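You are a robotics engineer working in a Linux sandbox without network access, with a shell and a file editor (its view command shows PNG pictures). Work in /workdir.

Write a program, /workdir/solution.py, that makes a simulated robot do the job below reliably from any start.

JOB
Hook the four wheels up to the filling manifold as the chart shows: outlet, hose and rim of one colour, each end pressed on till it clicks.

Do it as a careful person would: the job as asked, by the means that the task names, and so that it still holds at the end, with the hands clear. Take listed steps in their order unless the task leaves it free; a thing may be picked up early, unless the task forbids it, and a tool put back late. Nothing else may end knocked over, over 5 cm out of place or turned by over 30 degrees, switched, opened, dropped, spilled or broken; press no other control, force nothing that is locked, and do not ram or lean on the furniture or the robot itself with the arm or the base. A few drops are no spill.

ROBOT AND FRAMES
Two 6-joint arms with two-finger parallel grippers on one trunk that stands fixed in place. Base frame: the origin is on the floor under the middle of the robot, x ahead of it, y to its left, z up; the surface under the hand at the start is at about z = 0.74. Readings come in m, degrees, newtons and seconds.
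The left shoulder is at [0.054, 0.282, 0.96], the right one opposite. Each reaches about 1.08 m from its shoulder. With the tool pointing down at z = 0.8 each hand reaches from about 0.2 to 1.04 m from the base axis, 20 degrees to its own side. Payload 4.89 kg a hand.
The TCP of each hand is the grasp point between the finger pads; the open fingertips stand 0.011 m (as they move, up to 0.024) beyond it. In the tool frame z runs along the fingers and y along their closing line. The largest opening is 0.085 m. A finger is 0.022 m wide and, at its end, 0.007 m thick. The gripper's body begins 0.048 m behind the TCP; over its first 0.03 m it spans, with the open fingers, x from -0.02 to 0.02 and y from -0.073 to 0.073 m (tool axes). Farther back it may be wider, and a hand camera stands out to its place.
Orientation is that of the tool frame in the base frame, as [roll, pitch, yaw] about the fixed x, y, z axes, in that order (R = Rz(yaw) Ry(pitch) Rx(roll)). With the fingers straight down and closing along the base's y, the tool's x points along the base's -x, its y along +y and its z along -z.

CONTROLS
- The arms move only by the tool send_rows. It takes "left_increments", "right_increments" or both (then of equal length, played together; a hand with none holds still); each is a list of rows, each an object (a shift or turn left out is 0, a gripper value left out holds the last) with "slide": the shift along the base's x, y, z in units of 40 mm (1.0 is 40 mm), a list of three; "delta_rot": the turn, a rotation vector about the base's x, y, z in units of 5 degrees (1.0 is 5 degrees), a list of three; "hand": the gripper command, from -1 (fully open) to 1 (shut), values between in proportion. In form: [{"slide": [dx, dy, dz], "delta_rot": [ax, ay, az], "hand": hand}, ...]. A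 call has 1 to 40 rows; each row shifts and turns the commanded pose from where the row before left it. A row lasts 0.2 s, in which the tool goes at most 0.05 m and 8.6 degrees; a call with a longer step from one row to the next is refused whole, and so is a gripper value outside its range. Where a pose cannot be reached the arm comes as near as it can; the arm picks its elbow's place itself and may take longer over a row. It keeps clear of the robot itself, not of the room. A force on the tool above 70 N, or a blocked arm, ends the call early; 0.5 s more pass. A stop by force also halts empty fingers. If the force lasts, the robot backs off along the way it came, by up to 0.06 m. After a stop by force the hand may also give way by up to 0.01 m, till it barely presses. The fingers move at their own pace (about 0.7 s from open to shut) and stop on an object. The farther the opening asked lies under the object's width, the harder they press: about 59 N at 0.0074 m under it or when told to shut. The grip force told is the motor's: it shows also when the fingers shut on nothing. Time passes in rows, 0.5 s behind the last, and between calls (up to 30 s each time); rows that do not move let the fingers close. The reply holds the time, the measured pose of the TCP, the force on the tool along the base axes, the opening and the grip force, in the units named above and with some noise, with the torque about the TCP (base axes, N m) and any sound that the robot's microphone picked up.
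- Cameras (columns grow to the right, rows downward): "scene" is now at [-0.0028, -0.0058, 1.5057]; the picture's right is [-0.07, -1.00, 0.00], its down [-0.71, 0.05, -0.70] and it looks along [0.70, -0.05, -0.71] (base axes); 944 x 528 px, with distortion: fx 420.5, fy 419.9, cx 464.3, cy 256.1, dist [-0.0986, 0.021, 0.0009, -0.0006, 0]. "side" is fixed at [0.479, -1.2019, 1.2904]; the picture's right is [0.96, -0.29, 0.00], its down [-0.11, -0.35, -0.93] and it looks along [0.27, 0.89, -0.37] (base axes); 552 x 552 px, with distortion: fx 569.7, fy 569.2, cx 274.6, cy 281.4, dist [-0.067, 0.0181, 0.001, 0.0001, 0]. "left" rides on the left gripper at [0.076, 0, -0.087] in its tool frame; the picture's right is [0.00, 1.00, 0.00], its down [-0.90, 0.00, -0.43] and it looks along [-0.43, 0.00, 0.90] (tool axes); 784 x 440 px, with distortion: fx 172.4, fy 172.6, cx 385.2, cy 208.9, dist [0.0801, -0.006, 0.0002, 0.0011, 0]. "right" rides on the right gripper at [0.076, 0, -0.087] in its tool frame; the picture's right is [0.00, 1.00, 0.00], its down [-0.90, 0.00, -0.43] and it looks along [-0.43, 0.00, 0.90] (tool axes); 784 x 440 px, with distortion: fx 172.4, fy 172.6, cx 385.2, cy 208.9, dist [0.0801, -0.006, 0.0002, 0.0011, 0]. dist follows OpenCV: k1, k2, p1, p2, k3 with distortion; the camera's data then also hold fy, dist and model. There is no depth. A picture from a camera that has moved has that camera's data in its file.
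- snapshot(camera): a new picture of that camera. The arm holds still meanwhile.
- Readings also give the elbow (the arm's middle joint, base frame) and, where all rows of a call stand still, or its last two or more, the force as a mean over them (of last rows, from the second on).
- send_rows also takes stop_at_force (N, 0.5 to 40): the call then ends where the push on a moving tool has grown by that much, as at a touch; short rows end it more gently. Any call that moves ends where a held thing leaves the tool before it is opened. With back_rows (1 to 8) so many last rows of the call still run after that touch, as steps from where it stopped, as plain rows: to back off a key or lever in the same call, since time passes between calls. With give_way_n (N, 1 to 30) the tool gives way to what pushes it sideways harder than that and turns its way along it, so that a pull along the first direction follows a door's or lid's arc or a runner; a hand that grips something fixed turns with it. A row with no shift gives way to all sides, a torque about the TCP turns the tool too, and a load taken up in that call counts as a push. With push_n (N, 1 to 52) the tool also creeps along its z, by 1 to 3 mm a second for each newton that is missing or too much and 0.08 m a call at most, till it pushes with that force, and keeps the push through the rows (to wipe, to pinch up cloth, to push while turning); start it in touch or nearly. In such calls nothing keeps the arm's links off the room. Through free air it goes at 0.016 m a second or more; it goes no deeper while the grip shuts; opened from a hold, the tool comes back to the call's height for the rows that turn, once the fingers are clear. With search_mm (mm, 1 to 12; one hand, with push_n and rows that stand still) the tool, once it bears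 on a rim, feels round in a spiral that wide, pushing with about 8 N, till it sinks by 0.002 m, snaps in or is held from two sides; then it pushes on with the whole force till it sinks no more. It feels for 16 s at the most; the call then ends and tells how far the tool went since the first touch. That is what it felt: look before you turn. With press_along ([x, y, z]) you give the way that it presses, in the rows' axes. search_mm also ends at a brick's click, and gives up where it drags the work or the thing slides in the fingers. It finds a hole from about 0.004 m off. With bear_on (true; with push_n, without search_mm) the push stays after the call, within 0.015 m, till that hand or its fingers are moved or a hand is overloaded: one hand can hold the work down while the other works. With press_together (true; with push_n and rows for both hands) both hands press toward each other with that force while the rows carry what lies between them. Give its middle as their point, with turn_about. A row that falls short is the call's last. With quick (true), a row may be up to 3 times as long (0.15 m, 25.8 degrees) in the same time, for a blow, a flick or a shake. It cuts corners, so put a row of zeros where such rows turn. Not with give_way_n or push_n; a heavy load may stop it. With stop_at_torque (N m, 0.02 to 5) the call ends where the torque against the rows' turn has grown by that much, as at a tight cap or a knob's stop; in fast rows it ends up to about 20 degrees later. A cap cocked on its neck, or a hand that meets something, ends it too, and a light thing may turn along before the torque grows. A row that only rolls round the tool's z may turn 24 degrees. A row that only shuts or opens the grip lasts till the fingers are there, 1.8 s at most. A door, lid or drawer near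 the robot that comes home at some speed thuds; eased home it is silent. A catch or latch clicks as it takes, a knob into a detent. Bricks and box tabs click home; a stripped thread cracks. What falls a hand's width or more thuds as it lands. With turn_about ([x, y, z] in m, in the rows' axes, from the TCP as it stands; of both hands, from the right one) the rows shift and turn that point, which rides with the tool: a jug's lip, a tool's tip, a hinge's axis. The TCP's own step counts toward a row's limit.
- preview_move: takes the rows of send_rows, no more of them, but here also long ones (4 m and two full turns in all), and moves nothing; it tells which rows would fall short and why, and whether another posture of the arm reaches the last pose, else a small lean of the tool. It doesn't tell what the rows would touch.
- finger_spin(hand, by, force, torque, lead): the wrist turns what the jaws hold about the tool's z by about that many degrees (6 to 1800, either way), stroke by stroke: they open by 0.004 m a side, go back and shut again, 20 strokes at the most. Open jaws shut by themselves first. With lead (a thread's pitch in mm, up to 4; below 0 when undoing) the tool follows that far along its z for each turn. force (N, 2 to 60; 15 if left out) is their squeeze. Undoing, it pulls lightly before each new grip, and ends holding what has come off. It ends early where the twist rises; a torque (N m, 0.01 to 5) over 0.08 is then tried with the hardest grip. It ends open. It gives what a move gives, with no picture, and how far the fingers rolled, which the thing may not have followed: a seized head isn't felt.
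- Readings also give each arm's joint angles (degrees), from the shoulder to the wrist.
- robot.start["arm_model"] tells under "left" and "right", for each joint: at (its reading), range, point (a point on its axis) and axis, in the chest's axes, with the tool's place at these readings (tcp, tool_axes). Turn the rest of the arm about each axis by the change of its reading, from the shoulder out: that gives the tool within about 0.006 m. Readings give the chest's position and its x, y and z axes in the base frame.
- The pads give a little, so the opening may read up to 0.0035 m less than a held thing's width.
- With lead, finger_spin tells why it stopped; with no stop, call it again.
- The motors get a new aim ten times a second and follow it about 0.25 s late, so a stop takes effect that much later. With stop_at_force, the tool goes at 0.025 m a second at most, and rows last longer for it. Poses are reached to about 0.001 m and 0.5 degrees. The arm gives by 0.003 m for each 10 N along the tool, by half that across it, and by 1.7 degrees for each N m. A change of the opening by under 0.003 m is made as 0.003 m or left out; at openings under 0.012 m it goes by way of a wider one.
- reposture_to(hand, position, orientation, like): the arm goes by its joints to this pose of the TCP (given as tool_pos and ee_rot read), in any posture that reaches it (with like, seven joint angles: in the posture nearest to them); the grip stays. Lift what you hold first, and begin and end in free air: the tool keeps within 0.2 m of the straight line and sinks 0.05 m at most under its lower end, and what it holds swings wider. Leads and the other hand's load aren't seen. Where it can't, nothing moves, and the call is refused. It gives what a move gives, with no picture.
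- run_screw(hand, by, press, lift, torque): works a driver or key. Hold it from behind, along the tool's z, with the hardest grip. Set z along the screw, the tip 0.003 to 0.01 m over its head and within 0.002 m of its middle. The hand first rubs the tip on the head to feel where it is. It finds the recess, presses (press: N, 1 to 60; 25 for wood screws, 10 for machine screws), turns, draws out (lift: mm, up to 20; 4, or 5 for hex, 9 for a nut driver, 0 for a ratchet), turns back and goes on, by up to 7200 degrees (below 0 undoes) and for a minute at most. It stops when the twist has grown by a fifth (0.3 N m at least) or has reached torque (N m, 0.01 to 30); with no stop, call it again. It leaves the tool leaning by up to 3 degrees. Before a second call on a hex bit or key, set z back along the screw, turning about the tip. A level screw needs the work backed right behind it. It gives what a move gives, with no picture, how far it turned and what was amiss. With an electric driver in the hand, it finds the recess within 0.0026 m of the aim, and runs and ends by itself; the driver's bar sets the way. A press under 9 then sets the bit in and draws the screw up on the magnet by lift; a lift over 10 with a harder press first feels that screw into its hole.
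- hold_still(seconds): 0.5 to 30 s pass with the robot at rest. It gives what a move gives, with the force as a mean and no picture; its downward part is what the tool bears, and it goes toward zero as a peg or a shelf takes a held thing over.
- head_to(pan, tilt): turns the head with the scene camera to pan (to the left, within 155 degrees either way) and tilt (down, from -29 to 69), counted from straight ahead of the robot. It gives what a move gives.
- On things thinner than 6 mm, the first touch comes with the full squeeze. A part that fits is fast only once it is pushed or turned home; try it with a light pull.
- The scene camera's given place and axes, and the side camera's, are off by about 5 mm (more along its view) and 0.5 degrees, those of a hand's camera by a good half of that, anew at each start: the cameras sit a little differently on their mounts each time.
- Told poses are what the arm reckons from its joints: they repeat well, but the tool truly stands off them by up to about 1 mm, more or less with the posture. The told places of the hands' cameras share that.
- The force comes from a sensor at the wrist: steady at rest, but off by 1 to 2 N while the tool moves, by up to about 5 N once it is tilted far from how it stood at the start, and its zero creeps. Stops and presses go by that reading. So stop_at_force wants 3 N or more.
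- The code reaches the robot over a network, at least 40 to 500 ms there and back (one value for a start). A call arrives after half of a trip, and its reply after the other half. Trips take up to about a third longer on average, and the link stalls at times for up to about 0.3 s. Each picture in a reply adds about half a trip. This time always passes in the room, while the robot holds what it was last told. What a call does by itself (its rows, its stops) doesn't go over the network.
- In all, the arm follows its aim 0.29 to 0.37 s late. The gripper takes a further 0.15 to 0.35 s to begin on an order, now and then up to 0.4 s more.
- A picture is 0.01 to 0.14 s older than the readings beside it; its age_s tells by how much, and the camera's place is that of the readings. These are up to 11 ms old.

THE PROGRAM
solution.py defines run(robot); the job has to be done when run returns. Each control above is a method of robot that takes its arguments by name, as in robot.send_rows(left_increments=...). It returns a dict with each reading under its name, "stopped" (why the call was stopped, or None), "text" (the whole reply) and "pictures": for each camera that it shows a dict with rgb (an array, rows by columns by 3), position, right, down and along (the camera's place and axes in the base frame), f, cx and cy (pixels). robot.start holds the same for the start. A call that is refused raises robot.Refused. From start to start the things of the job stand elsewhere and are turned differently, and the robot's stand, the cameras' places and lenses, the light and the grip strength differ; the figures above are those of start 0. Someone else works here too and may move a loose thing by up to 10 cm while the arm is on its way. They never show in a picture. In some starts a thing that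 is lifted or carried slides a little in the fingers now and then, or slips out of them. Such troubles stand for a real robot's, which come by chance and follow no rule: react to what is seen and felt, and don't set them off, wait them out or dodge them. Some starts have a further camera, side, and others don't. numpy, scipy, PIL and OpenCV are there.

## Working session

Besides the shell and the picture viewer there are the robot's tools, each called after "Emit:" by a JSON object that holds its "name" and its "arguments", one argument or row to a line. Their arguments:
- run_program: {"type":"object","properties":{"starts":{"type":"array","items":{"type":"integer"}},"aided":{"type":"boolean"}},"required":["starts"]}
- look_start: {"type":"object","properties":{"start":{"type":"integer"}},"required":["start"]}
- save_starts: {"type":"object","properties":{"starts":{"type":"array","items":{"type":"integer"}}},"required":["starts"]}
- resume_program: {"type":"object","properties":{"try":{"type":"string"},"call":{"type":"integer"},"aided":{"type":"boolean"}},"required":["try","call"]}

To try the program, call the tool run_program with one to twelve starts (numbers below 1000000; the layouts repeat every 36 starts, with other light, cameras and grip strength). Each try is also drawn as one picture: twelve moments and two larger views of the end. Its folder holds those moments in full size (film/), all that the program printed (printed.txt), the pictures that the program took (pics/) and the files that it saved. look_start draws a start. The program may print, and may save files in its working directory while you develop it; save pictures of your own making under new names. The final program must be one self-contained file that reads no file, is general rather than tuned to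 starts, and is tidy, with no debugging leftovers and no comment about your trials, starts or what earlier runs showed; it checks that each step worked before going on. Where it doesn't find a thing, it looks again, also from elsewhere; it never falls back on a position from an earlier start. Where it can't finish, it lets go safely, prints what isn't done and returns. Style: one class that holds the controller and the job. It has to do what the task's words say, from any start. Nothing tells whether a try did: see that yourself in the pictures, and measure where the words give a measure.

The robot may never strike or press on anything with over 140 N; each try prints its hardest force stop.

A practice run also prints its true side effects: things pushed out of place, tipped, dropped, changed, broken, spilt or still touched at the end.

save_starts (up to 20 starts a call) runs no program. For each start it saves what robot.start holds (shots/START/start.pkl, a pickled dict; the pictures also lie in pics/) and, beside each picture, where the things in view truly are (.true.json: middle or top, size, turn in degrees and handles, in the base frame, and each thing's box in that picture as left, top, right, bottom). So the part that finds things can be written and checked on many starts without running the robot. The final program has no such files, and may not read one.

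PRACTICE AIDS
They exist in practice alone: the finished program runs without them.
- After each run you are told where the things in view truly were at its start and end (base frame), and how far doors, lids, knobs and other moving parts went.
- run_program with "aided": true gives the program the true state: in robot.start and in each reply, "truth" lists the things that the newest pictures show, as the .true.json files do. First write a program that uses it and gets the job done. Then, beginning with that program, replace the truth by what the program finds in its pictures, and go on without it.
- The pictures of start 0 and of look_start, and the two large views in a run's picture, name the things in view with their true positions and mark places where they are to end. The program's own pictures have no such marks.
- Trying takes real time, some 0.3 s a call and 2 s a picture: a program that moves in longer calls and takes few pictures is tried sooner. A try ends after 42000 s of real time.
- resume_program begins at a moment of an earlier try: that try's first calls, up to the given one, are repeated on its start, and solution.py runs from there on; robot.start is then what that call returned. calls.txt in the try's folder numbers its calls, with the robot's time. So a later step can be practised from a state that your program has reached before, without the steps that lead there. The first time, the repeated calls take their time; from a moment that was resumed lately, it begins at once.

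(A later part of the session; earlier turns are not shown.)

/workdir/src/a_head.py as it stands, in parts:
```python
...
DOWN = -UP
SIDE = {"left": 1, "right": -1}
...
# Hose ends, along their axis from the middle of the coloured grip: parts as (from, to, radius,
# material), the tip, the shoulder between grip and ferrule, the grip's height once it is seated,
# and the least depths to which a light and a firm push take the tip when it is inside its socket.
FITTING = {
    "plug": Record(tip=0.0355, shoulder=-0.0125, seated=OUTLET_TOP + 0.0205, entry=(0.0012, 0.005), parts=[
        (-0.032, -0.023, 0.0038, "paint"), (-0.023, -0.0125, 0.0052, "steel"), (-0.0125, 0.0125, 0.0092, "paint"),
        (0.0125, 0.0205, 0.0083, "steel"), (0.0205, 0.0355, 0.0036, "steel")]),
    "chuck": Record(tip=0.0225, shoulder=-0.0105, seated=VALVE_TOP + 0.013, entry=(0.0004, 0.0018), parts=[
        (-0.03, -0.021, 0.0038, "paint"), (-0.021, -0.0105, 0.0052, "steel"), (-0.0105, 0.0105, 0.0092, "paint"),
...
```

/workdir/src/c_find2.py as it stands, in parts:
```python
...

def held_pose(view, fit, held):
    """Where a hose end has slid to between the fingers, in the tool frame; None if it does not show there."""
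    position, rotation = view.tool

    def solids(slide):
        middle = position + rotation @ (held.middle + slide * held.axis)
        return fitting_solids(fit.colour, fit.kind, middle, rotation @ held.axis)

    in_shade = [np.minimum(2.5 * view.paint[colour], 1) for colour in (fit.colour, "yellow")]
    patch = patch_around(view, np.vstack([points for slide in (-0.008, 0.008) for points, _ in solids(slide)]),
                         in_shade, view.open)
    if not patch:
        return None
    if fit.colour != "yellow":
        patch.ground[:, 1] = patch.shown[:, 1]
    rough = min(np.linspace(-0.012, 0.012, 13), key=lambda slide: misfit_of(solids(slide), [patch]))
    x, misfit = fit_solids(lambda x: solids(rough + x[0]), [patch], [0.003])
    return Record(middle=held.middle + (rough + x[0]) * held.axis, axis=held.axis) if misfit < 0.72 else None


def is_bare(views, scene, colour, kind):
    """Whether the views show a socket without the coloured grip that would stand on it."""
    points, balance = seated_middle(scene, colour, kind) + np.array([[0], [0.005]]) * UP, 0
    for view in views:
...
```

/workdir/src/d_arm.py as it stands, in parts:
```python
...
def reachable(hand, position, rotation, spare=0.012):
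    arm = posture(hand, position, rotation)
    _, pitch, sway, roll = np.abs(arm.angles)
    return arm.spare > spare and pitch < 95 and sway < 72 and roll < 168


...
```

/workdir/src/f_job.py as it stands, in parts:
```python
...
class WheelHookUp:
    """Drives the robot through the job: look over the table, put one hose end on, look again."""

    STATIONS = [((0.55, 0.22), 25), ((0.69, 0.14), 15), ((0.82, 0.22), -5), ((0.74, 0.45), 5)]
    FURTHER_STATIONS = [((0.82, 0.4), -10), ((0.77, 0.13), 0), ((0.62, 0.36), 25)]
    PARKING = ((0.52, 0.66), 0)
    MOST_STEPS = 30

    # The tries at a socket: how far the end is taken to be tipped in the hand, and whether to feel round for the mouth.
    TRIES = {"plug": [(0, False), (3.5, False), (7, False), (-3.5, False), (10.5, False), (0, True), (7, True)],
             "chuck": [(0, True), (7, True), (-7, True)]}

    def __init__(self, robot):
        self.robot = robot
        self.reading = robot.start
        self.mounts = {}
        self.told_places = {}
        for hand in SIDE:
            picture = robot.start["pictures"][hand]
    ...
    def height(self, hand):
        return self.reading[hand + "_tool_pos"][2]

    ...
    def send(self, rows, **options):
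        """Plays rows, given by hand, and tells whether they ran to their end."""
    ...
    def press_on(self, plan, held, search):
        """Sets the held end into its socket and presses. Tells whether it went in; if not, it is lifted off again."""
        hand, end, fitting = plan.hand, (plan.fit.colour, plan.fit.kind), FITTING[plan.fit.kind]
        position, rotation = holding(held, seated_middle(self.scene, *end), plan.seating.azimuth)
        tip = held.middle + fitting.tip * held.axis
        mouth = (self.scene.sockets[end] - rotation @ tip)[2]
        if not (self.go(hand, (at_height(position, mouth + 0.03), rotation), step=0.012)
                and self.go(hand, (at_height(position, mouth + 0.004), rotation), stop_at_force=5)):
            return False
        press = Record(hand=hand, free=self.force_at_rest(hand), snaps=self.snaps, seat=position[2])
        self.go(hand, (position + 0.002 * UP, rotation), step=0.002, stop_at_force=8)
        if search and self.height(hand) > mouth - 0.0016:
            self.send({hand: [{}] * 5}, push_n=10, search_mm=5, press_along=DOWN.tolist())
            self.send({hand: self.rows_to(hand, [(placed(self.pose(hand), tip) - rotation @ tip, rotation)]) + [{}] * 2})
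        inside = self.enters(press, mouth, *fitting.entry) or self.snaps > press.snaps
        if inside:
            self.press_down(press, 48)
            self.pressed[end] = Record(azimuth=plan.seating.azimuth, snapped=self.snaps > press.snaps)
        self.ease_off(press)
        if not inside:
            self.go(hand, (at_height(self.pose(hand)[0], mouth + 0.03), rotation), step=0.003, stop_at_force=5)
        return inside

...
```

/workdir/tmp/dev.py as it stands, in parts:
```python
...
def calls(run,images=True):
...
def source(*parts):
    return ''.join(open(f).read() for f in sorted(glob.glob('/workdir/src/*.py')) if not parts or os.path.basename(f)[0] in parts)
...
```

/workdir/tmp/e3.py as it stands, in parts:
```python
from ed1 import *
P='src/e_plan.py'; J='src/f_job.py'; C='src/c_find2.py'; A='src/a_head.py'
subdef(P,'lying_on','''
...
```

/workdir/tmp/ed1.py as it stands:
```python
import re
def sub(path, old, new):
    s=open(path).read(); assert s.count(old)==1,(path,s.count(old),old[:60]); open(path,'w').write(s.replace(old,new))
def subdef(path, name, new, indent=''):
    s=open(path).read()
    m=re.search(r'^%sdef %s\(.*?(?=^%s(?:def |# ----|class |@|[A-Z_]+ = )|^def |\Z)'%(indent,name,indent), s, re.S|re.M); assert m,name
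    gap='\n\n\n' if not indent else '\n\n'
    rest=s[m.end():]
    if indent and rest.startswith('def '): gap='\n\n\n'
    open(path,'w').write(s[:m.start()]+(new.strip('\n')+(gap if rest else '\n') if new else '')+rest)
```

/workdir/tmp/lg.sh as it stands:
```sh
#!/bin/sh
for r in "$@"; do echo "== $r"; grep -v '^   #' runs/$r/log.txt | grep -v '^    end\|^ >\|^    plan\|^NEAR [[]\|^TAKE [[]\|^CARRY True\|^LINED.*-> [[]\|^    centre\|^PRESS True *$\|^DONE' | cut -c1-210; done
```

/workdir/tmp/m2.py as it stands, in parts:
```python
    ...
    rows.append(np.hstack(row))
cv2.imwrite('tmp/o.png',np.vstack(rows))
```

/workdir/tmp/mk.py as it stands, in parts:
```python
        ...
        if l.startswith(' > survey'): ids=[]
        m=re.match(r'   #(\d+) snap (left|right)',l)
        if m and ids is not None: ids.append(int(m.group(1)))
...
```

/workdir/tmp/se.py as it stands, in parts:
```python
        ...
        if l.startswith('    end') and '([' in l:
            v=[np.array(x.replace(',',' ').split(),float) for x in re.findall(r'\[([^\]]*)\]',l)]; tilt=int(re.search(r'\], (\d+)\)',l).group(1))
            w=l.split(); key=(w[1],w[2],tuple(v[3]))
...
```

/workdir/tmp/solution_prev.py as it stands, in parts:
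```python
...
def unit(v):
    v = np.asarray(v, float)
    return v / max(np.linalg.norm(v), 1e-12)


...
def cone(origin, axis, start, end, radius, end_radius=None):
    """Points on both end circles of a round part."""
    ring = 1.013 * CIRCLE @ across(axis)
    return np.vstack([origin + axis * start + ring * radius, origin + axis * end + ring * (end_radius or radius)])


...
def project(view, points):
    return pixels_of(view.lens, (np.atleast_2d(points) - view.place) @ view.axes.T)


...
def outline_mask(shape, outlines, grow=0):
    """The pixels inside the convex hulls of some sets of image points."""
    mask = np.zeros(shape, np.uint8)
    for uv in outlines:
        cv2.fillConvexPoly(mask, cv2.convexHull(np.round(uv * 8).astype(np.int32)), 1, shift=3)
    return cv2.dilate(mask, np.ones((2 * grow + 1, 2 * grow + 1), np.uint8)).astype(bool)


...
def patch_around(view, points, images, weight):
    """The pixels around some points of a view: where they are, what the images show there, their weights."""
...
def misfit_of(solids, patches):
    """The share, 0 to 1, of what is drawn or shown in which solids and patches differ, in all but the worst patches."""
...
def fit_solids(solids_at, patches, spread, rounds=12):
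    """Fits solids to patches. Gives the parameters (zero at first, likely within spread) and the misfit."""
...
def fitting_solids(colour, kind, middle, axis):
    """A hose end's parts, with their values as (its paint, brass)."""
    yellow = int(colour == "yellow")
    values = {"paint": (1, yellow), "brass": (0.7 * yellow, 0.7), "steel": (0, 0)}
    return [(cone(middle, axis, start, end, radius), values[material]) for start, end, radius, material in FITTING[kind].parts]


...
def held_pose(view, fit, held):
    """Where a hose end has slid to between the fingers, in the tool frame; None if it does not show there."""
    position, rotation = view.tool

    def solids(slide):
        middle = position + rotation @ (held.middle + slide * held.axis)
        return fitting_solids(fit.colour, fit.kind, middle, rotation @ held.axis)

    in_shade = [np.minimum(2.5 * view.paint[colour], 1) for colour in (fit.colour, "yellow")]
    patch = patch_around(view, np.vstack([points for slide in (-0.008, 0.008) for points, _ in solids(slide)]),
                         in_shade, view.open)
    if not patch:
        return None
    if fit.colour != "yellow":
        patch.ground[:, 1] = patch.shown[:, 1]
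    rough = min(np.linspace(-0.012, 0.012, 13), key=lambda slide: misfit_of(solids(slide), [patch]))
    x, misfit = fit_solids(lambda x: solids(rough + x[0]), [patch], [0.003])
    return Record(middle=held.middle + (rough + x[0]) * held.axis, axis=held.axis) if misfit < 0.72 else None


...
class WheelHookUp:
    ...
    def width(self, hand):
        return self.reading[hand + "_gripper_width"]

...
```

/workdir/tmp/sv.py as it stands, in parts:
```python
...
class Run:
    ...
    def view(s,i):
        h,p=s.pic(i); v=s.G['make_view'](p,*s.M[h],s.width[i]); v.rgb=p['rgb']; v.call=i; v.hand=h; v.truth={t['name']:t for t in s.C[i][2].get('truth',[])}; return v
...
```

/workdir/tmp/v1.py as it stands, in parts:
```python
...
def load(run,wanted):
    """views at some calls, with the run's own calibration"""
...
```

```bash
cd /workdir && cp -r src tmp/src_v5 && PYTHONPATH=tmp python3 - <<'E'
from ed1 import *
sub('src/d_arm.py','''    _, pitch, sway, roll = np.abs(arm.angles)
    return arm.spare > spare and pitch < 95 and sway < 72 and roll < 168''','''    _, pitch, sway, roll = arm.angles
    return arm.spare > spare and abs(pitch) < 95 and -72 < sway * SIDE[hand] < 51 and abs(roll) < 168''')
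sub('src/a_head.py','''# material), the tip, the shoulder between grip and ferrule, the grip's height once it is seated,
# and the least depths to which a light and a firm push take the tip when it is inside its socket.''','''# material), the tip, the shoulder between grip and ferrule, the grip's height once it is seated,
# and the least depths that the tip reaches inside its socket at a touch, a light and a firm push.''')
sub('src/a_head.py','entry=(0.0012, 0.005)','entry=(0.003, 0.0022, 0.005)')
sub('src/a_head.py','entry=(0.0004, 0.0018)','entry=(0.0016, 0.0004, 0.0018)')
sub('src/f_job.py','''    # The tries at a socket: how far the end is taken to be tipped in the hand, and whether to feel round for the mouth.
    TRIES = {"plug": [(0, False), (3.5, False), (7, False), (-3.5, False), (10.5, False), (0, True), (7, True)],
             "chuck": [(0, True), (7, True), (-7, True)]}''','''    # The tries at a socket: the degrees by which the end is taken to be tipped in the hand, and the mm to feel round.
    TRIES = {"plug": [(0, 3), (7, 3), (0, 5), (-6, 3), (12, 3)], "chuck": [(0, 5), (7, 5), (-7, 5)]}''')
sub('src/f_job.py','''        if search and self.height(hand) > mouth - 0.0016:
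            self.send({hand: [{}] * 5}, push_n=10, search_mm=5, press_along=DOWN.tolist())''','''        if mouth - self.height(hand) < fitting.entry[0]:
            self.send({hand: [{}] * 5}, push_n=10, search_mm=search, press_along=DOWN.tolist())''')
sub('src/f_job.py','*fitting.entry)','*fitting.entry[1:])')
E
python3 - <<'E'
import sys; sys.path.insert(0,'/workdir/tmp')
import os; os.chdir('/workdir')
from dev import *
import re
n=0
for run in sorted(glob.glob('runs/02[04]*_start*')):
    C=calls(run,images=False)
    for i,(nm,kw,r) in enumerate(C):
        if 'search_mm' in kw:
            ex=[l for l in r['text'].split('\n') if l and not l.startswith(('time_s','left_','right_','chest','head','left joints','right joints'))]
            print(run[-8:],i,' '.join(ex)[:260]); n+=1
E
```

```text
_start38 99 the left tool went since the first touch: [-0.002, 0.0012, -0.0034] stopped in row 5 (left hand): it sank and bears again, or is held from two sides; the commanded pose is now the measured one
_start38 320 the left tool went since the first touch: [-0.0053, -0.0018, -0.014] stopped in row 5 (left hand): it sank and bears again, or is held from two sides; the commanded pose is now the measured one
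_start38 329 the left tool went since the first touch: [-0.0067, -0.005, -0.0137] stopped in row 5 (left hand): it sank and bears again, or is held from two sides; the commanded pose is now the measured one
_start38 491 the left tool went since the first touch: [-0.0027, 0.0037, -0.0049] stopped in row 5 (left hand): it sank and bears again, or is held from two sides; the commanded pose is now the measured one
_start42 96 the left tool went since the first touch: [0.0005, -0.0058, -0.0081] stopped in row 5 (left hand): it sank and bears again, or is held from two sides; the commanded pose is now the measured one
_start42 360 the left tool went since the first touch: [-0.0082, 0.0026, -0.0051]
_start42 492 the left tool went since the first touch: [0.003, -0.0032, -0.0058] stopped in row 5 (left hand): it sank and bears again, or is held from two sides; the commanded pose is now the measured one
_start42 507 the left tool went since the first touch: [-0.0003, -0.0048, -0.0054] stopped in row 5 (left hand): it sank and bears again, or is held from two sides; the commanded pose is now the measured one
_start48 28 the right tool went since the first touch: [-0.0066, 0.0031, -0.0142] stopped in row 5 (right hand): it sank and bears again, or is held from two sides; the commanded pose is now the measured one
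_start48 37 the right tool went since the first touch: [-0.0077, 0.006, -0.0139] stopped in row 5 (right hand): it sank and bears again, or is held from two sides; the commanded pose is now the measured one
_start48 237 the left tool went since the first touch: [-0.0035, 0.0014, -0.0019] stopped in row 5 (left hand): it sank and bears again, or is held from two sides; the commanded pose is now the measured one
_start48 396 the right tool went since the first touch: [-0.0041, 0.0031, -0.0018] stopped in row 5 (right hand): it sank and bears again, or is held from two sides; the commanded pose is now the measured one
_start51 126 the right tool went since the first touch: [0.0002, 0.0012, -0.0026] stopped in row 5 (right hand): it sank and bears again, or is held from two sides; the commanded pose is now the measured one
_start51 308 the left tool went since the first touch: [-0.0017, 0.0052, -0.0037] stopped in row 5 (left hand): it sank and bears again, or is held from two sides; the commanded pose is now the measured one
_start60 177 the left tool went since the first touch: [-0.0105, 0.0037, -0.0023]
_start60 308 the right tool went since the first touch: [-0.0028, -0.0017, -0.003] stopped in row 5 (right hand): it sank and bears again, or is held from two sides; the commanded pose is now the measured one
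_start62 31 the right tool went since the first touch: [-0.012, 0.0001, -0.0013]
_start62 176 the right tool went since the first touch: [-0.0022, 0.0015, -0.0036] stopped in row 5 (right hand): it sank and bears again, or is held from two sides; the commanded pose is now the measured one
_start62 388 the left tool went since the first touch: [-0.0027, 0.0038, -0.0053] stopped in row 5 (left hand): it sank and bears again, or is held from two sides; the commanded pose is now the measured one
_start66 265 the left tool went since the first touch: [-0.0017, 0.0052, -0.0029]
_start66 349 the left tool went since the first touch: [0.0004, 0.0008, -0.0031] stopped in row 5 (left hand): it sank and bears again, or is held from two sides; the commanded pose is now the measured one
_start42 300 the right tool went since the first touch: [-0.0064, 0.004, -0.0025]
_start42 385 the right tool went since the first touch: [-0.0091, 0.0075, -0.0014]
_start42 484 the left tool went since the first touch: [-0.002, -0.0018, -0.0054] stopped in row 5 (left hand): it sank and bears again, or is held from two sides; the commanded pose is now the measured one
_start48 376 the right tool went since the first touch: [-0.0083, 0.0073, -0.002]
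_start48 418 the right tool went since the first touch: [-0.0014, 0.0009, -0.0026] stopped in row 5 (right hand): it sank and bears again, or is held from two sides; the commanded pose is now the measured one
_start74 145 the left tool went since the first touch: [-0.0102, -0.0014, -0.0021]
_start75 545 the left tool went since the first touch: [-0.0033, 0.0031, -0.0052] stopped in row 5 (left hand): it sank and bears again, or is held from two sides; the commanded pose is now the measured one
_start78 308 the right tool went since the first touch: [-0.004, 0.0036, -0.0013]
_start84 370 the left tool went since the first touch: [-0.0044, 0.0004, -0.0025] stopped in row 5 (left hand): it sank and bears again, or is held from two sides; the commanded pose is now the measured one
_start84 489 the right tool went since the first touch: [-0.0041, -0.0003, -0.001] stopped in row 5 (right hand): it sank and bears again, or is held from two sides; the commanded pose is now the measured one
_start87 144 the left tool went since the first touch: [-0.0029, 0.0036, -0.0041] stopped in row 5 (left hand): it sank and bears again, or is held from two sides; the commanded pose is now the measured one
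_start96 403 the right tool went since the first touch: [-0.0009, 0.0039, -0.0044] stopped in row 5 (right hand): it sank and bears again, or is held from two sides; the commanded pose is now the measured one
_start96 493 the right tool went since the first touch: [-0.0006, 0.0057, -0.0021]
```

```bash
cd /workdir && cat tmp/dev.py | head -80; cat tmp/b6.py; tmp/lg.sh 024_start75 | sed 's/SURVEY True on/S/' | cut -c1-170
```

```text
import pickle,glob,cv2,os,sys,time,numpy as np
np.set_printoptions(precision=4,suppress=True,linewidth=200)
def calls(run,images=True):
    out=[]; f=open(f'{run}/calls.pkl','rb')
    while True:
        try: out.append(pickle.load(f))
        except EOFError: break
    files=sorted(x for x in glob.glob(f'{run}/pics/*.png') if not os.path.basename(x).startswith('000'))
    k=0
    for name,kw,r in out:
        for cam,p in (r.get('pictures') or {}).items():
            if name=='start': fn=f'{run}/pics/000_{cam}.png'
            else: fn=files[k]; k+=1; assert cam in fn
            p['file']=fn
            if images and os.path.exists(fn): p['rgb']=cv2.imread(fn)[:,:,::-1].copy()
    return out
def shots(run):
    """list of (camera, picture, last readings, truth)"""
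    res=[]; last=None
    for i,(name,kw,r) in enumerate(calls(run)):
        if name!='snapshot' and 'refused' not in r: last=r
        for cam,p in (r.get('pictures') or {}).items():
            p['call']=i; res.append((cam,p,last,{t['name']:t for t in r.get('truth',[])}))
    return res
def source(*parts):
    return ''.join(open(f).read() for f in sorted(glob.glob('/workdir/src/*.py')) if not parts or os.path.basename(f)[0] in parts)
def views_of(run,G):
    """all hand views of a run with truth"""
    S=shots(run); H=[s for s in S if s[0] in ('left','right')]; C={}
    for h in ('left','right'):
        own=[s for s in H if s[0]==h]; p,r=own[0][1],own[0][2]
        C[h]=(G['camera_mount']([s[1] for s in own[:4] if s[2][h+'_gripper_width']>0.084]),G['tool_rotation'](p).T@(p['position']-r[h+'_tool_pos']))
    V=[]
    for h,p,r,T in H:
        v=G['make_view'](p,*C[h],r[h+'_gripper_width']); v.truth=T; v.hand=h; v.rgb=p['rgb']; v.call=p['call']; v.opening=r[h+'_gripper_width']; V.append(v)
    return V
def scene_of(V,G):
    R=G['Record']; W={c:G['find_wheel'](V,c) for c in G['PAINT']}; m=G['find_manifold'](V,W)
    s=R(wheels=W,manifold=m,on=set(),sockets={},ends={},hoses={})
    for c in W: s.sockets[c,'plug']=m.outlets[c]; s.sockets[c,'chuck']=G['find_valve'](V,c,W[c])
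    return s
BGR={'red':(0,0,255),'yellow':(0,200,230),'green':(0,170,0),'blue':(255,100,0)}
def plan_picture(scene,clouds,fits,sc=600):
    im=np.full((int(0.95*sc),int(1.4*sc),3),255,np.uint8)
    top=lambda p:(int((0.7-p[1])*sc),int((1.2-p[0])*sc)); side=lambda p:(int((0.7-p[1])*sc),int((0.93-(p[2]-0.74))*sc))
    for c,w in scene.wheels.items(): cv2.circle(im,top(w),int(0.081*sc),(160,160,160),1)
    for (c,k),p in scene.sockets.items(): cv2.circle(im,top(p),4,BGR[c],1)
    for c,P in clouds.items():
        for p in P:
            for f in (top,side): cv2.circle(im,f(p),1,BGR[c],-1)
    for f in fits:
        for g in (top,side): cv2.arrowedLine(im,g(f.middle-0.02*f.axis),g(f.middle+0.035*f.axis),(0,0,0) if f.kind=='plug' else (255,0,255),1,tipLength=0.3)
    return im
def fit_picture(G,views,fits,size=170,half=0.05):
    rows=[]
    for f in fits:
        row=[]
        for v in views:
            uv=G['project'](v,f.middle)[0]; r=max(8,half*172/max((f.middle-v.place)@v.axes[2],0.03)*1.2); k=size/2/r
            A=np.array([[k,0,size/2-k*uv[0]],[0,k,size/2-k*uv[1]]]); im=cv2.warpAffine(v.rgb[:,:,::-1].copy(),A,(size,size),flags=cv2.INTER_CUBIC)
            for pts,_ in G['fitting_solids'](f.colour,f.kind,f.middle,f.axis):
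                q=G['project'](v,pts)@A[:,:2].T+A[:,2]
                cv2.polylines(im,[cv2.convexHull(np.clip(q,-2000,2000).round().astype(np.int32))],True,(255,0,255),1)
            cv2.putText(im,'%s %.2f'%(f.kind,f.misfit),(2,12),0,0.4,(0,0,0),1); row.append(im)
        rows.append(np.hstack(row))
    return np.vstack(rows)
def load_survey(f,G,count=None):
    P,M,s,T=pickle.load(open(f if '/' in f else 'tmp/sv/%s.pkl'%f,'rb')); V=[]
    for h,p in P[:count]:
        rgb=cv2.imread(p['file'])[:,:,::-1].copy(); v=G['make_view'](dict(p,rgb=rgb),*M[h],0.085); v.rgb=rgb; v.hand=h; V.append(v)
    return V,s,T
def tname(c,k): return c+(' hose plug' if k=='plug' else ' valve chuck')
import sys; sys.path.insert(0,'tmp')
from sv import *
src=source().replace("    if score.max() < 0.2:","    NOTE['w']=score.max()\n    if score.max() < 0.2:").replace("    return start + (x[0], x[1], 0) if misfit","    NOTE['v']=misfit\n    return start + (x[0], x[1], 0) if 1 or misfit").replace("    if best.score <= 0.8:","    NOTE['m']=best.score\n    if best.score <= 0.8:")
NOTE={}; exec(src); G=globals()
for run in sys.argv[1:]:
    R=Run(run,G); out=run[5:]
    for k in (0,-1):
        V=R.views(k); W={}; ws=[]; vs=[]; rs=[]
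        for c in PAINT:
            W[c]=find_wheel(V,c); ws.append(NOTE['w']); v=find_valve(V,c,W[c]); vs.append(NOTE['v']); rs.append(1000*np.linalg.norm((v-W[c])[:2]))
        if k==0:
            m=find_manifold(V,W); out+=' grey %s m %.2f'%([round(R.M[h][0].gain,2) for h in SIDE],NOTE['m'])
        out+=' | w %s v %s r %s'%(np.round(ws,2),np.round(vs,2),np.round(rs).astype(int))
    print(out,flush=True)
== 024_start75
S  {}
STEP 1 right green chuck cost 9.4 | grasp c0.1 slant 45 open 0.036 az 89 at [ 0.71 -0.24  0.75] | seat az 90 c0.0 | hang True land [0.71 0.17]
INCOMPLETE 8 ['green plug']
INCOMPLETE 14 ['green plug']
S gc {}
STEP 2 right green hose cost 8.5 | grasp c0.2 slant 90 open 0.036 az 4 at [ 0.67 -0.11  0.77] beyond 0.24 | hang False to [ 0.8  -0.03  0.82] az -66
CARRY False
RETRACED
LAID
INCOMPLETE 8 ['green plug']
INCOMPLETE 14 ['green plug']
S gc {'green hose': 1}
STEP 3 right green hose cost 7.9 | grasp c0.7 slant 90 open 0.036 az -38 at [ 0.65 -0.11  0.74] beyond 0.18 | hang False to [0.78 0.03 0.78] az -66
LAID
S gc {'green hose': 2}
STEP 4 left red hose cost 2.9 | grasp c0.7 slant 90 open 0.036 az -93 at [0.74 0.38 0.74] beyond 0.06 | hang False to [0.78 0.58 0.78] az -90
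LAID
S gc {'green hose': 2, 'red hose': 1}
STEP 5 left green plug cost 0.1 | grasp c0.1 slant 45 open 0.036 az 69 at [ 0.71 -0.03  0.75] | seat az -80 c0.0 | hang False land [ 0.87 -0.18]
LINED [-0.0052  0.      0.0184] [0.71 0.   0.71] m0.00 -> None socket [0.8493 0.025  0.808 ]
GAVE BACK
FAILED
S gc {'green hose': 2, 'red hose': 1, 'green plug': 1}
STEP 6 left green plug cost 8.2 | grasp c8.0 slant 45 open 0.027 az -65 at [0.74 0.19 0.75] | seat az -70 c0.0 | hang False land [ 0.87 -0.18]
LINED [-0.0053  0.      0.0181] [ 0.7  -0.    0.71] m0.00 -> None socket [0.8493 0.025  0.808 ]
GAVE BACK
FAILED
S gc {'green hose': 2, 'red hose': 1, 'green plug': 2}
STEP 7 left red hose cost 6.9 | grasp c3.1 slant 45 open 0.036 az 72 at [0.73 0.24 0.74] beyond 0.10 | hang False to [ 0.73 -0.25  0.78] az 90
LAID
S gc {'green hose': 2, 'red hose': 2, 'green plug': 2}
STEP 8 left green plug cost 0.9 | grasp c0.7 slant 45 open 0.027 az -78 at [0.73 0.19 0.75] | seat az -80 c0.0 | hang False land [ 0.87 -0.18]
LINED [-0.0057  0.      0.0192] [ 0.71 -0.    0.71] m0.00 -> None socket [0.8493 0.025  0.808 ]
GAVE BACK
FAILED
S gc {'green hose': 2, 'red hose': 2, 'green plug': 3}
STEP 9 left red hose cost 3.5 | grasp c0.8 slant 90 open 0.036 az -82 at [0.76 0.07 0.74] beyond 0.06 | hang False to [0.73 0.58 0.78] az -90
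LAID
S gc {'green hose': 2, 'red hose': 3, 'green plug': 3}
STEP 10 left green plug cost 1.8 | grasp c0.8 slant 45 open 0.027 az -60 at [0.69 0.21 0.75] | seat az -110 c0.0 | hang False land [ 0.87 -0.18]
INCOMPLETE 8 ['red chuck']
S gc gp {'green hose': 2, 'red hose': 3, 'green plug': 3}
STEP 11 left red plug cost 6.4 | grasp c1.1 slant 65 open 0.036 az -29 at [0.78 0.35 0.75] | seat az 50 c0.0 | hang True land [0.77 0.55]
S gc gp rp {'green hose': 2, 'red hose': 3, 'green plug': 3}
STEP 12 left red chuck cost 5.0 | grasp c5.0 slant 55 open 0.036 az -84 at [0.82 0.56 0.75] | seat az -90 c0.0 | hang False land [0.85 0.18]
S gc gp rc rp {'green hose': 2, 'red hose': 3, 'green plug': 3}
STEP 13 right blue plug cost 4.1 | grasp c0.1 slant 45 open 0.036 az -82 at [ 0.76 -0.    0.75] | seat az -30 c0.0 | hang False land [ 0.76 -0.13]
S bp gc gp rc rp {'green hose': 2, 'red hose': 3, 'green plug': 3}
STEP 14 right blue chuck cost 3.2 | grasp c0.6 slant 55 open 0.036 az 49 at [ 0.79 -0.12  0.76] | seat az 80 c0.0 | hang False land [0.85 0.08]
LINED [-0.0023  0.      0.0163] [0.82 0.   0.57] m0.00 -> None socket [0.9663 0.0008 0.818 ]
GAVE BACK
FAILED
S bp gc gp rc rp {'green hose': 2, 'red hose': 3, 'green plug': 3, 'blue chuck': 1}
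STEP 15 left blue hose cost 1.9 | grasp c0.1 slant 90 open 0.036 az 44 at [ 0.75 -0.1   0.78] beyond 0.06 | hang False to [ 0.75 -0.1   0.79] az 60
LAID
S bp gc gp rc rp {'green hose': 2, 'red hose': 3, 'green plug': 3, 'blue chuck': 1, 'blue hose': 1}
STEP 16 left blue chuck cost 6.3 | grasp c0.5 slant 55 open 0.036 az 50 at [ 0.73 -0.13  0.76] | seat az -80 c0.0 | hang False land [0.85 0.08]
S bc bp gc gp rc rp {'green hose': 2, 'red hose': 3, 'green plug': 3, 'blue chuck': 1, 'blue hose': 1}
STEP 17 left yellow hose cost 2.7 | grasp c0.7 slant 90 open 0.036 az -90 at [0.8  0.46 0.74] beyond 0.06 | hang False to [0.78 0.58 0.78] az -90
LAID
S bc bp gc gp rc rp {'green hose': 2, 'red hose': 3, 'green plug': 3, 'blue chuck': 1, 'blue hose': 1, 'yellow hose': 1}
STEP 18 left yellow plug cost 8.5 | grasp c0.6 slant 55 open 0.036 az -92 at [0.77 0.63 0.75] | seat az 10 c0.0 | hang True land [0.76 0.33]
TAKE None 0.0364
FAILED
S bc bp gc gp rc rp {'green hose': 2, 'red hose': 3, 'green plug': 3, 'blue chuck': 1, 'blue hose': 1, 'yellow hose': 1, 'yellow plug': 1}
STEP 19 left yellow hose cost 4.1 | grasp c0.7 slant 90 open 0.036 az -90 at [0.77 0.58 0.74] beyond 0.06 | hang False to [ 0.76 -0.15  0.78] az 90
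LAID
S bc bp gc gp rc rp {'green hose': 2, 'red hose': 3, 'green plug': 3, 'blue chuck': 1, 'blue hose': 1, 'yellow hose': 2, 'yellow plug': 1}
STEP 20 left yellow plug cost 8.8 | grasp c0.6 slant 55 open 0.036 az 90 at [ 0.76 -0.19  0.75] | seat az 10 c0.0 | hang True land [0.76 0.33]
CARRY False
FAILED
S bc bp gc gp rc rp {'green hose': 2, 'red hose': 3, 'green plug': 3, 'blue chuck': 1, 'blue hose': 1, 'yellow hose': 2, 'yellow plug': 2}
real 3479.4671292304993 cpu 397.333621103
```

```bash
cd /workdir && cat > tmp/h1.py <<'E'
import sys; sys.path.insert(0,'tmp')
from sv import *
import re
src=source().replace("    return Record(middle=held.middle + (rough","    NOTE['m']=misfit; NOTE['s']=rough+x[0]\n    return Record(middle=held.middle + (rough")
NOTE={}; exec(src); G=globals()
out=[]
for run in sys.argv[1:]:
    R=Run(run,G); snap=None; first=True
    for l in open(run+'/log.txt'):
        if l.startswith('STEP') and 'None' not in l: hand,colour,kind=l.split()[2:5]; first=True
        m=re.match(r'   #(\d+) snap',l)
        if m: snap=int(m.group(1))
        if l.startswith('LINED') and first:
            first=False
            a=re.findall(r'\[([^\]]*)\]',l); held=Record(middle=np.array(a[0].split(),float),axis=unit(np.array(a[1].split(),float)))
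            if R.width[snap]>0.03: continue
            v=R.view(snap); out.append((run[-8:],snap,colour,kind,held,v))
            held_pose(v,Record(colour=colour,kind=kind),held)
            print(run[-8:],snap,colour,kind,'gain %.2f misfit %.2f slide %.1f'%(R.M[hand][0].gain,NOTE['m'],1000*NOTE['s']),'None' if '-> None' in l else '',flush=True)
pickle.dump([(a,b,c,d,e,Record(**{k:(x if k not in('paint',) else {n:y.astype(np.float16) for n,y in x.items() if n in (c,'yellow')}) for k,x in vars(v).items() if k!='truth'})) for a,b,c,d,e,v in out if a[-2:] in ('75','74','96','62','38')],open('tmp/held.pkl','wb'))
E
python3 tmp/h1.py runs/024_* runs/020_start{38,62,66} | sort -k8 -n | awk '{print}' | tail -40
```

```text
_start48 371 blue chuck gain 0.94 misfit 0.51 slide -1.9 
_start66 386 red plug gain 0.84 misfit 0.51 slide -0.2 
_start84 141 red chuck gain 0.92 misfit 0.51 slide -1.2 
_start87 715 green chuck gain 0.91 misfit 0.51 slide -0.4 
_start42 380 green chuck gain 0.83 misfit 0.52 slide -0.0 
_start62 26 green chuck gain 0.89 misfit 0.52 slide -0.2 
_start75 25 green chuck gain 0.90 misfit 0.52 slide -0.6 
_start84 527 green plug gain 0.92 misfit 0.52 slide 0.0 
_start87 756 green plug gain 0.91 misfit 0.52 slide -1.7 
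_start96 144 red chuck gain 0.94 misfit 0.52 slide -1.4 
_start66 301 yellow plug gain 0.84 misfit 0.53 slide -0.3 
_start78 218 blue plug gain 0.78 misfit 0.53 slide -2.0 
_start84 484 green chuck gain 0.91 misfit 0.53 slide -0.2 
_start84 418 blue plug gain 0.92 misfit 0.55 slide 0.7 
_start87 529 blue chuck gain 0.91 misfit 0.55 slide -0.8 
_start78 343 green plug gain 0.78 misfit 0.56 slide -2.0 
_start84 365 blue chuck gain 0.92 misfit 0.56 slide -1.4 
_start96 441 blue plug gain 1.03 misfit 0.57 slide 0.3 
_start62 213 blue plug gain 0.89 misfit 0.58 slide 0.4 
_start78 33 red plug gain 0.74 misfit 0.58 slide -0.9 
_start78 303 green chuck gain 0.78 misfit 0.59 slide -1.0 
_start87 593 blue plug gain 0.91 misfit 0.59 slide -0.9 
_start75 301 green plug gain 1.09 misfit 0.60 slide 0.1 
_start42 335 blue plug gain 0.96 misfit 0.61 slide 0.8 
_start96 488 green chuck gain 1.03 misfit 0.61 slide -0.8 
_start38 179 blue plug gain 0.74 misfit 0.62 slide 0.0 
_start74 25 yellow plug gain 0.72 misfit 0.62 slide -0.2 
_start38 394 green plug gain 0.74 misfit 0.63 slide -1.2 
_start48 413 green chuck gain 0.94 misfit 0.63 slide -0.3 
_start78 172 yellow plug gain 0.74 misfit 0.64 slide 0.2 
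_start75 439 blue plug gain 0.90 misfit 0.66 slide -0.5 
_start38 315 green plug gain 0.74 misfit 0.67 slide -2.0 
_start42 33 red plug gain 0.96 misfit 0.67 slide -1.7 
_start66 213 blue plug gain 0.69 misfit 0.68 slide -0.1 
_start66 64 green plug gain 0.84 misfit 0.68 slide -0.2 
_start62 67 green plug gain 0.89 misfit 0.70 slide 0.0 
_start75 161 green plug gain 1.09 misfit 0.72 slide -1.9 None
_start75 191 green plug gain 1.09 misfit 0.72 slide -0.6 None
_start75 246 green plug gain 1.09 misfit 0.72 slide -0.3 None
_start75 482 blue chuck gain 0.90 misfit 0.92 slide -11.9 None
```

```bash
cd /workdir && cat > tmp/h2.py <<'E'
import sys; sys.path.insert(0,'tmp')
from dev import *
exec(source()); G=globals()
H=pickle.load(open('tmp/held.pkl','rb'))
want=[('_start75',161),('_start75',482),('_start62',67),('_start38',315),('_start74',25),('_start75',439),('_start96',488),('_start96',144)]
ims=[]
for a,b,c,k,held,v in H:
    if (a,b) in want:
        p,R=v.tool; uv=project(v,p+R@held.middle)[0].astype(int); x0,y0=uv-40
        im=cv2.resize(v.rgb[y0:y0+80,x0:x0+80,::-1],None,fx=4,fy=4,interpolation=cv2.INTER_CUBIC)
        pm=cv2.resize(np.minimum(2.5*v.paint[c][y0:y0+80,x0:x0+80].astype(np.float32),1)*255,None,fx=4,fy=4).astype(np.uint8); pm=np.dstack([pm]*3); pm[...,0]=np.maximum(pm[...,0],cv2.resize((1-v.open[y0:y0+80,x0:x0+80])*120,None,fx=4,fy=4).astype(np.uint8))
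        for pts,_ in fitting_solids(c,k,p+R@held.middle,R@held.axis):
            q=(project(v,pts)-(x0,y0)+0.5)*4
            for i in (im,pm): cv2.polylines(i,[cv2.convexHull(q.astype(np.int32))],True,(255,0,255),1)
        cv2.putText(im,'%s %d'%(a,b),(2,14),0,0.5,(255,255,255),1)
        ims.append(np.vstack([im,pm]))
cv2.imwrite('tmp/o.png',np.vstack([np.hstack(ims[i:i+4]) for i in (0,4)]))
E
python3 tmp/h2.py
```

```text
(no output)
```

View /workdir/tmp/o.png

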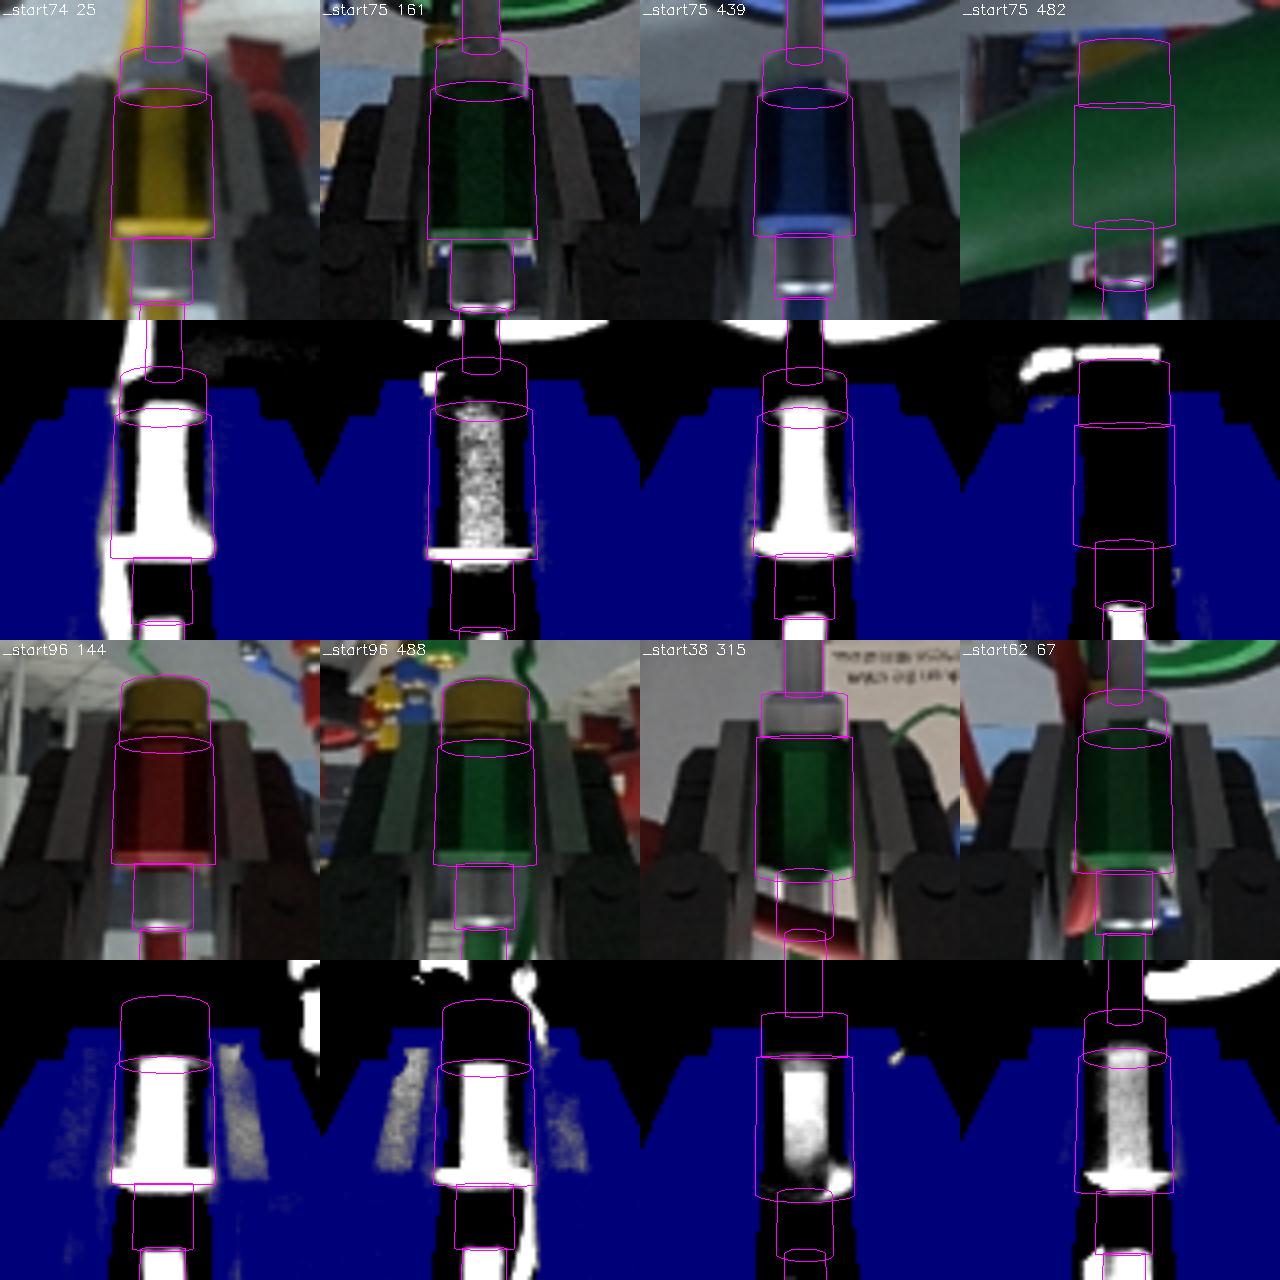

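```bash
cd /workdir && PYTHONPATH=tmp python3 - <<'E'
from ed1 import *
subdef('src/c_find2.py','held_pose','''
def held_pose(view, fit, held):
    """Where a hose end has slid to between the fingers, in the tool frame; as it was taken if something hides it.

    Only a strip down its middle counts, since its flanks lie in the shade of the pads.
    """
    position, rotation = view.tool
    middle, axis = position + rotation @ held.middle, rotation @ held.axis

    def solids(slide):
        return fitting_solids(fit.colour, fit.kind, middle + slide * axis, axis)

    in_shade = [np.minimum(3.5 * view.paint[colour], 1) for colour in (fit.colour, "yellow")]
    strip = outline_mask(view.value.shape, [project(view, cone(middle, axis, -0.036, 0.026, 0.003))])
    patch = patch_around(view, cone(middle, axis, -0.036, 0.026, 0.003), in_shade, view.open * strip)
    if not patch:
        return held
    if fit.colour != "yellow":
        patch.ground[:, 1] = patch.shown[:, 1]
    rough = min(np.linspace(-0.012, 0.012, 13), key=lambda slide: misfit_of(solids(slide), [patch]))
    x, misfit = fit_solids(lambda x: solids(rough + x[0]), [patch], [0.003])
    return Record(middle=held.middle + (rough + x[0]) * held.axis, axis=held.axis) if misfit < 0.6 else held
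''')
E
python3 tmp/h1.py runs/024_* runs/020_start{38,62,66} > tmp/h1.txt; sort -k8 -n tmp/h1.txt | tail -14; awk '{print $10}' tmp/h1.txt | sort -n | tr '\n' ' '
```

```text
_start42 380 green chuck gain 0.83 misfit 0.30 slide -0.0 
_start48 413 green chuck gain 0.94 misfit 0.30 slide -0.2 
_start66 131 blue chuck gain 0.69 misfit 0.30 slide -0.1 
_start66 25 green chuck gain 0.69 misfit 0.30 slide -0.1 
_start78 303 green chuck gain 0.78 misfit 0.30 slide -0.9 
_start62 171 blue chuck gain 0.89 misfit 0.31 slide -1.3 
_start66 344 red chuck gain 0.84 misfit 0.31 slide -1.0 
_start78 77 red chuck gain 0.74 misfit 0.31 slide 0.1 
_start42 77 red chuck gain 0.96 misfit 0.32 slide 0.1 
_start75 540 blue chuck gain 1.09 misfit 0.33 slide -3.6 
_start87 394 red chuck gain 0.91 misfit 0.33 slide -1.4 
_start75 301 green plug gain 1.09 misfit 0.36 slide -3.5 
_start38 315 green plug gain 0.74 misfit 0.39 slide -1.9 
_start75 482 blue chuck gain 0.90 misfit 0.84 slide 0.4 None
-3.6 -3.5 -2.0 -1.9 -1.9 -1.9 -1.8 -1.6 -1.6 -1.6 -1.5 -1.5 -1.5 -1.5 -1.4 -1.4 -1.4 -1.4 -1.4 -1.4 -1.4 -1.3 -1.3 -1.3 -1.3 -1.2 -1.2 -1.1 -1.1 -1.0 -1.0 -0.9 -0.9 -0.8 -0.7 -0.7 -0.6 -0.6 -0.5 -0.5 -0.4 -0.4 -0.3 -0.3 -0.3 -0.2 -0.2 -0.2 -0.2 -0.1 -0.1 -0.1 -0.1 -0.1 -0.1 -0.1 -0.0 -0.0 -0.0 -0.0 -0.0 -0.0 -0.0 -0.0 -0.0 -0.0 0.0 0.0 0.0 0.0 0.0 0.0 0.0 0.0 0.0 0.0 0.0 0.0 0.1 0.1 0.1 0.1 0.2 0.2 0.2 0.3 0.4 0.4 0.7 
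```

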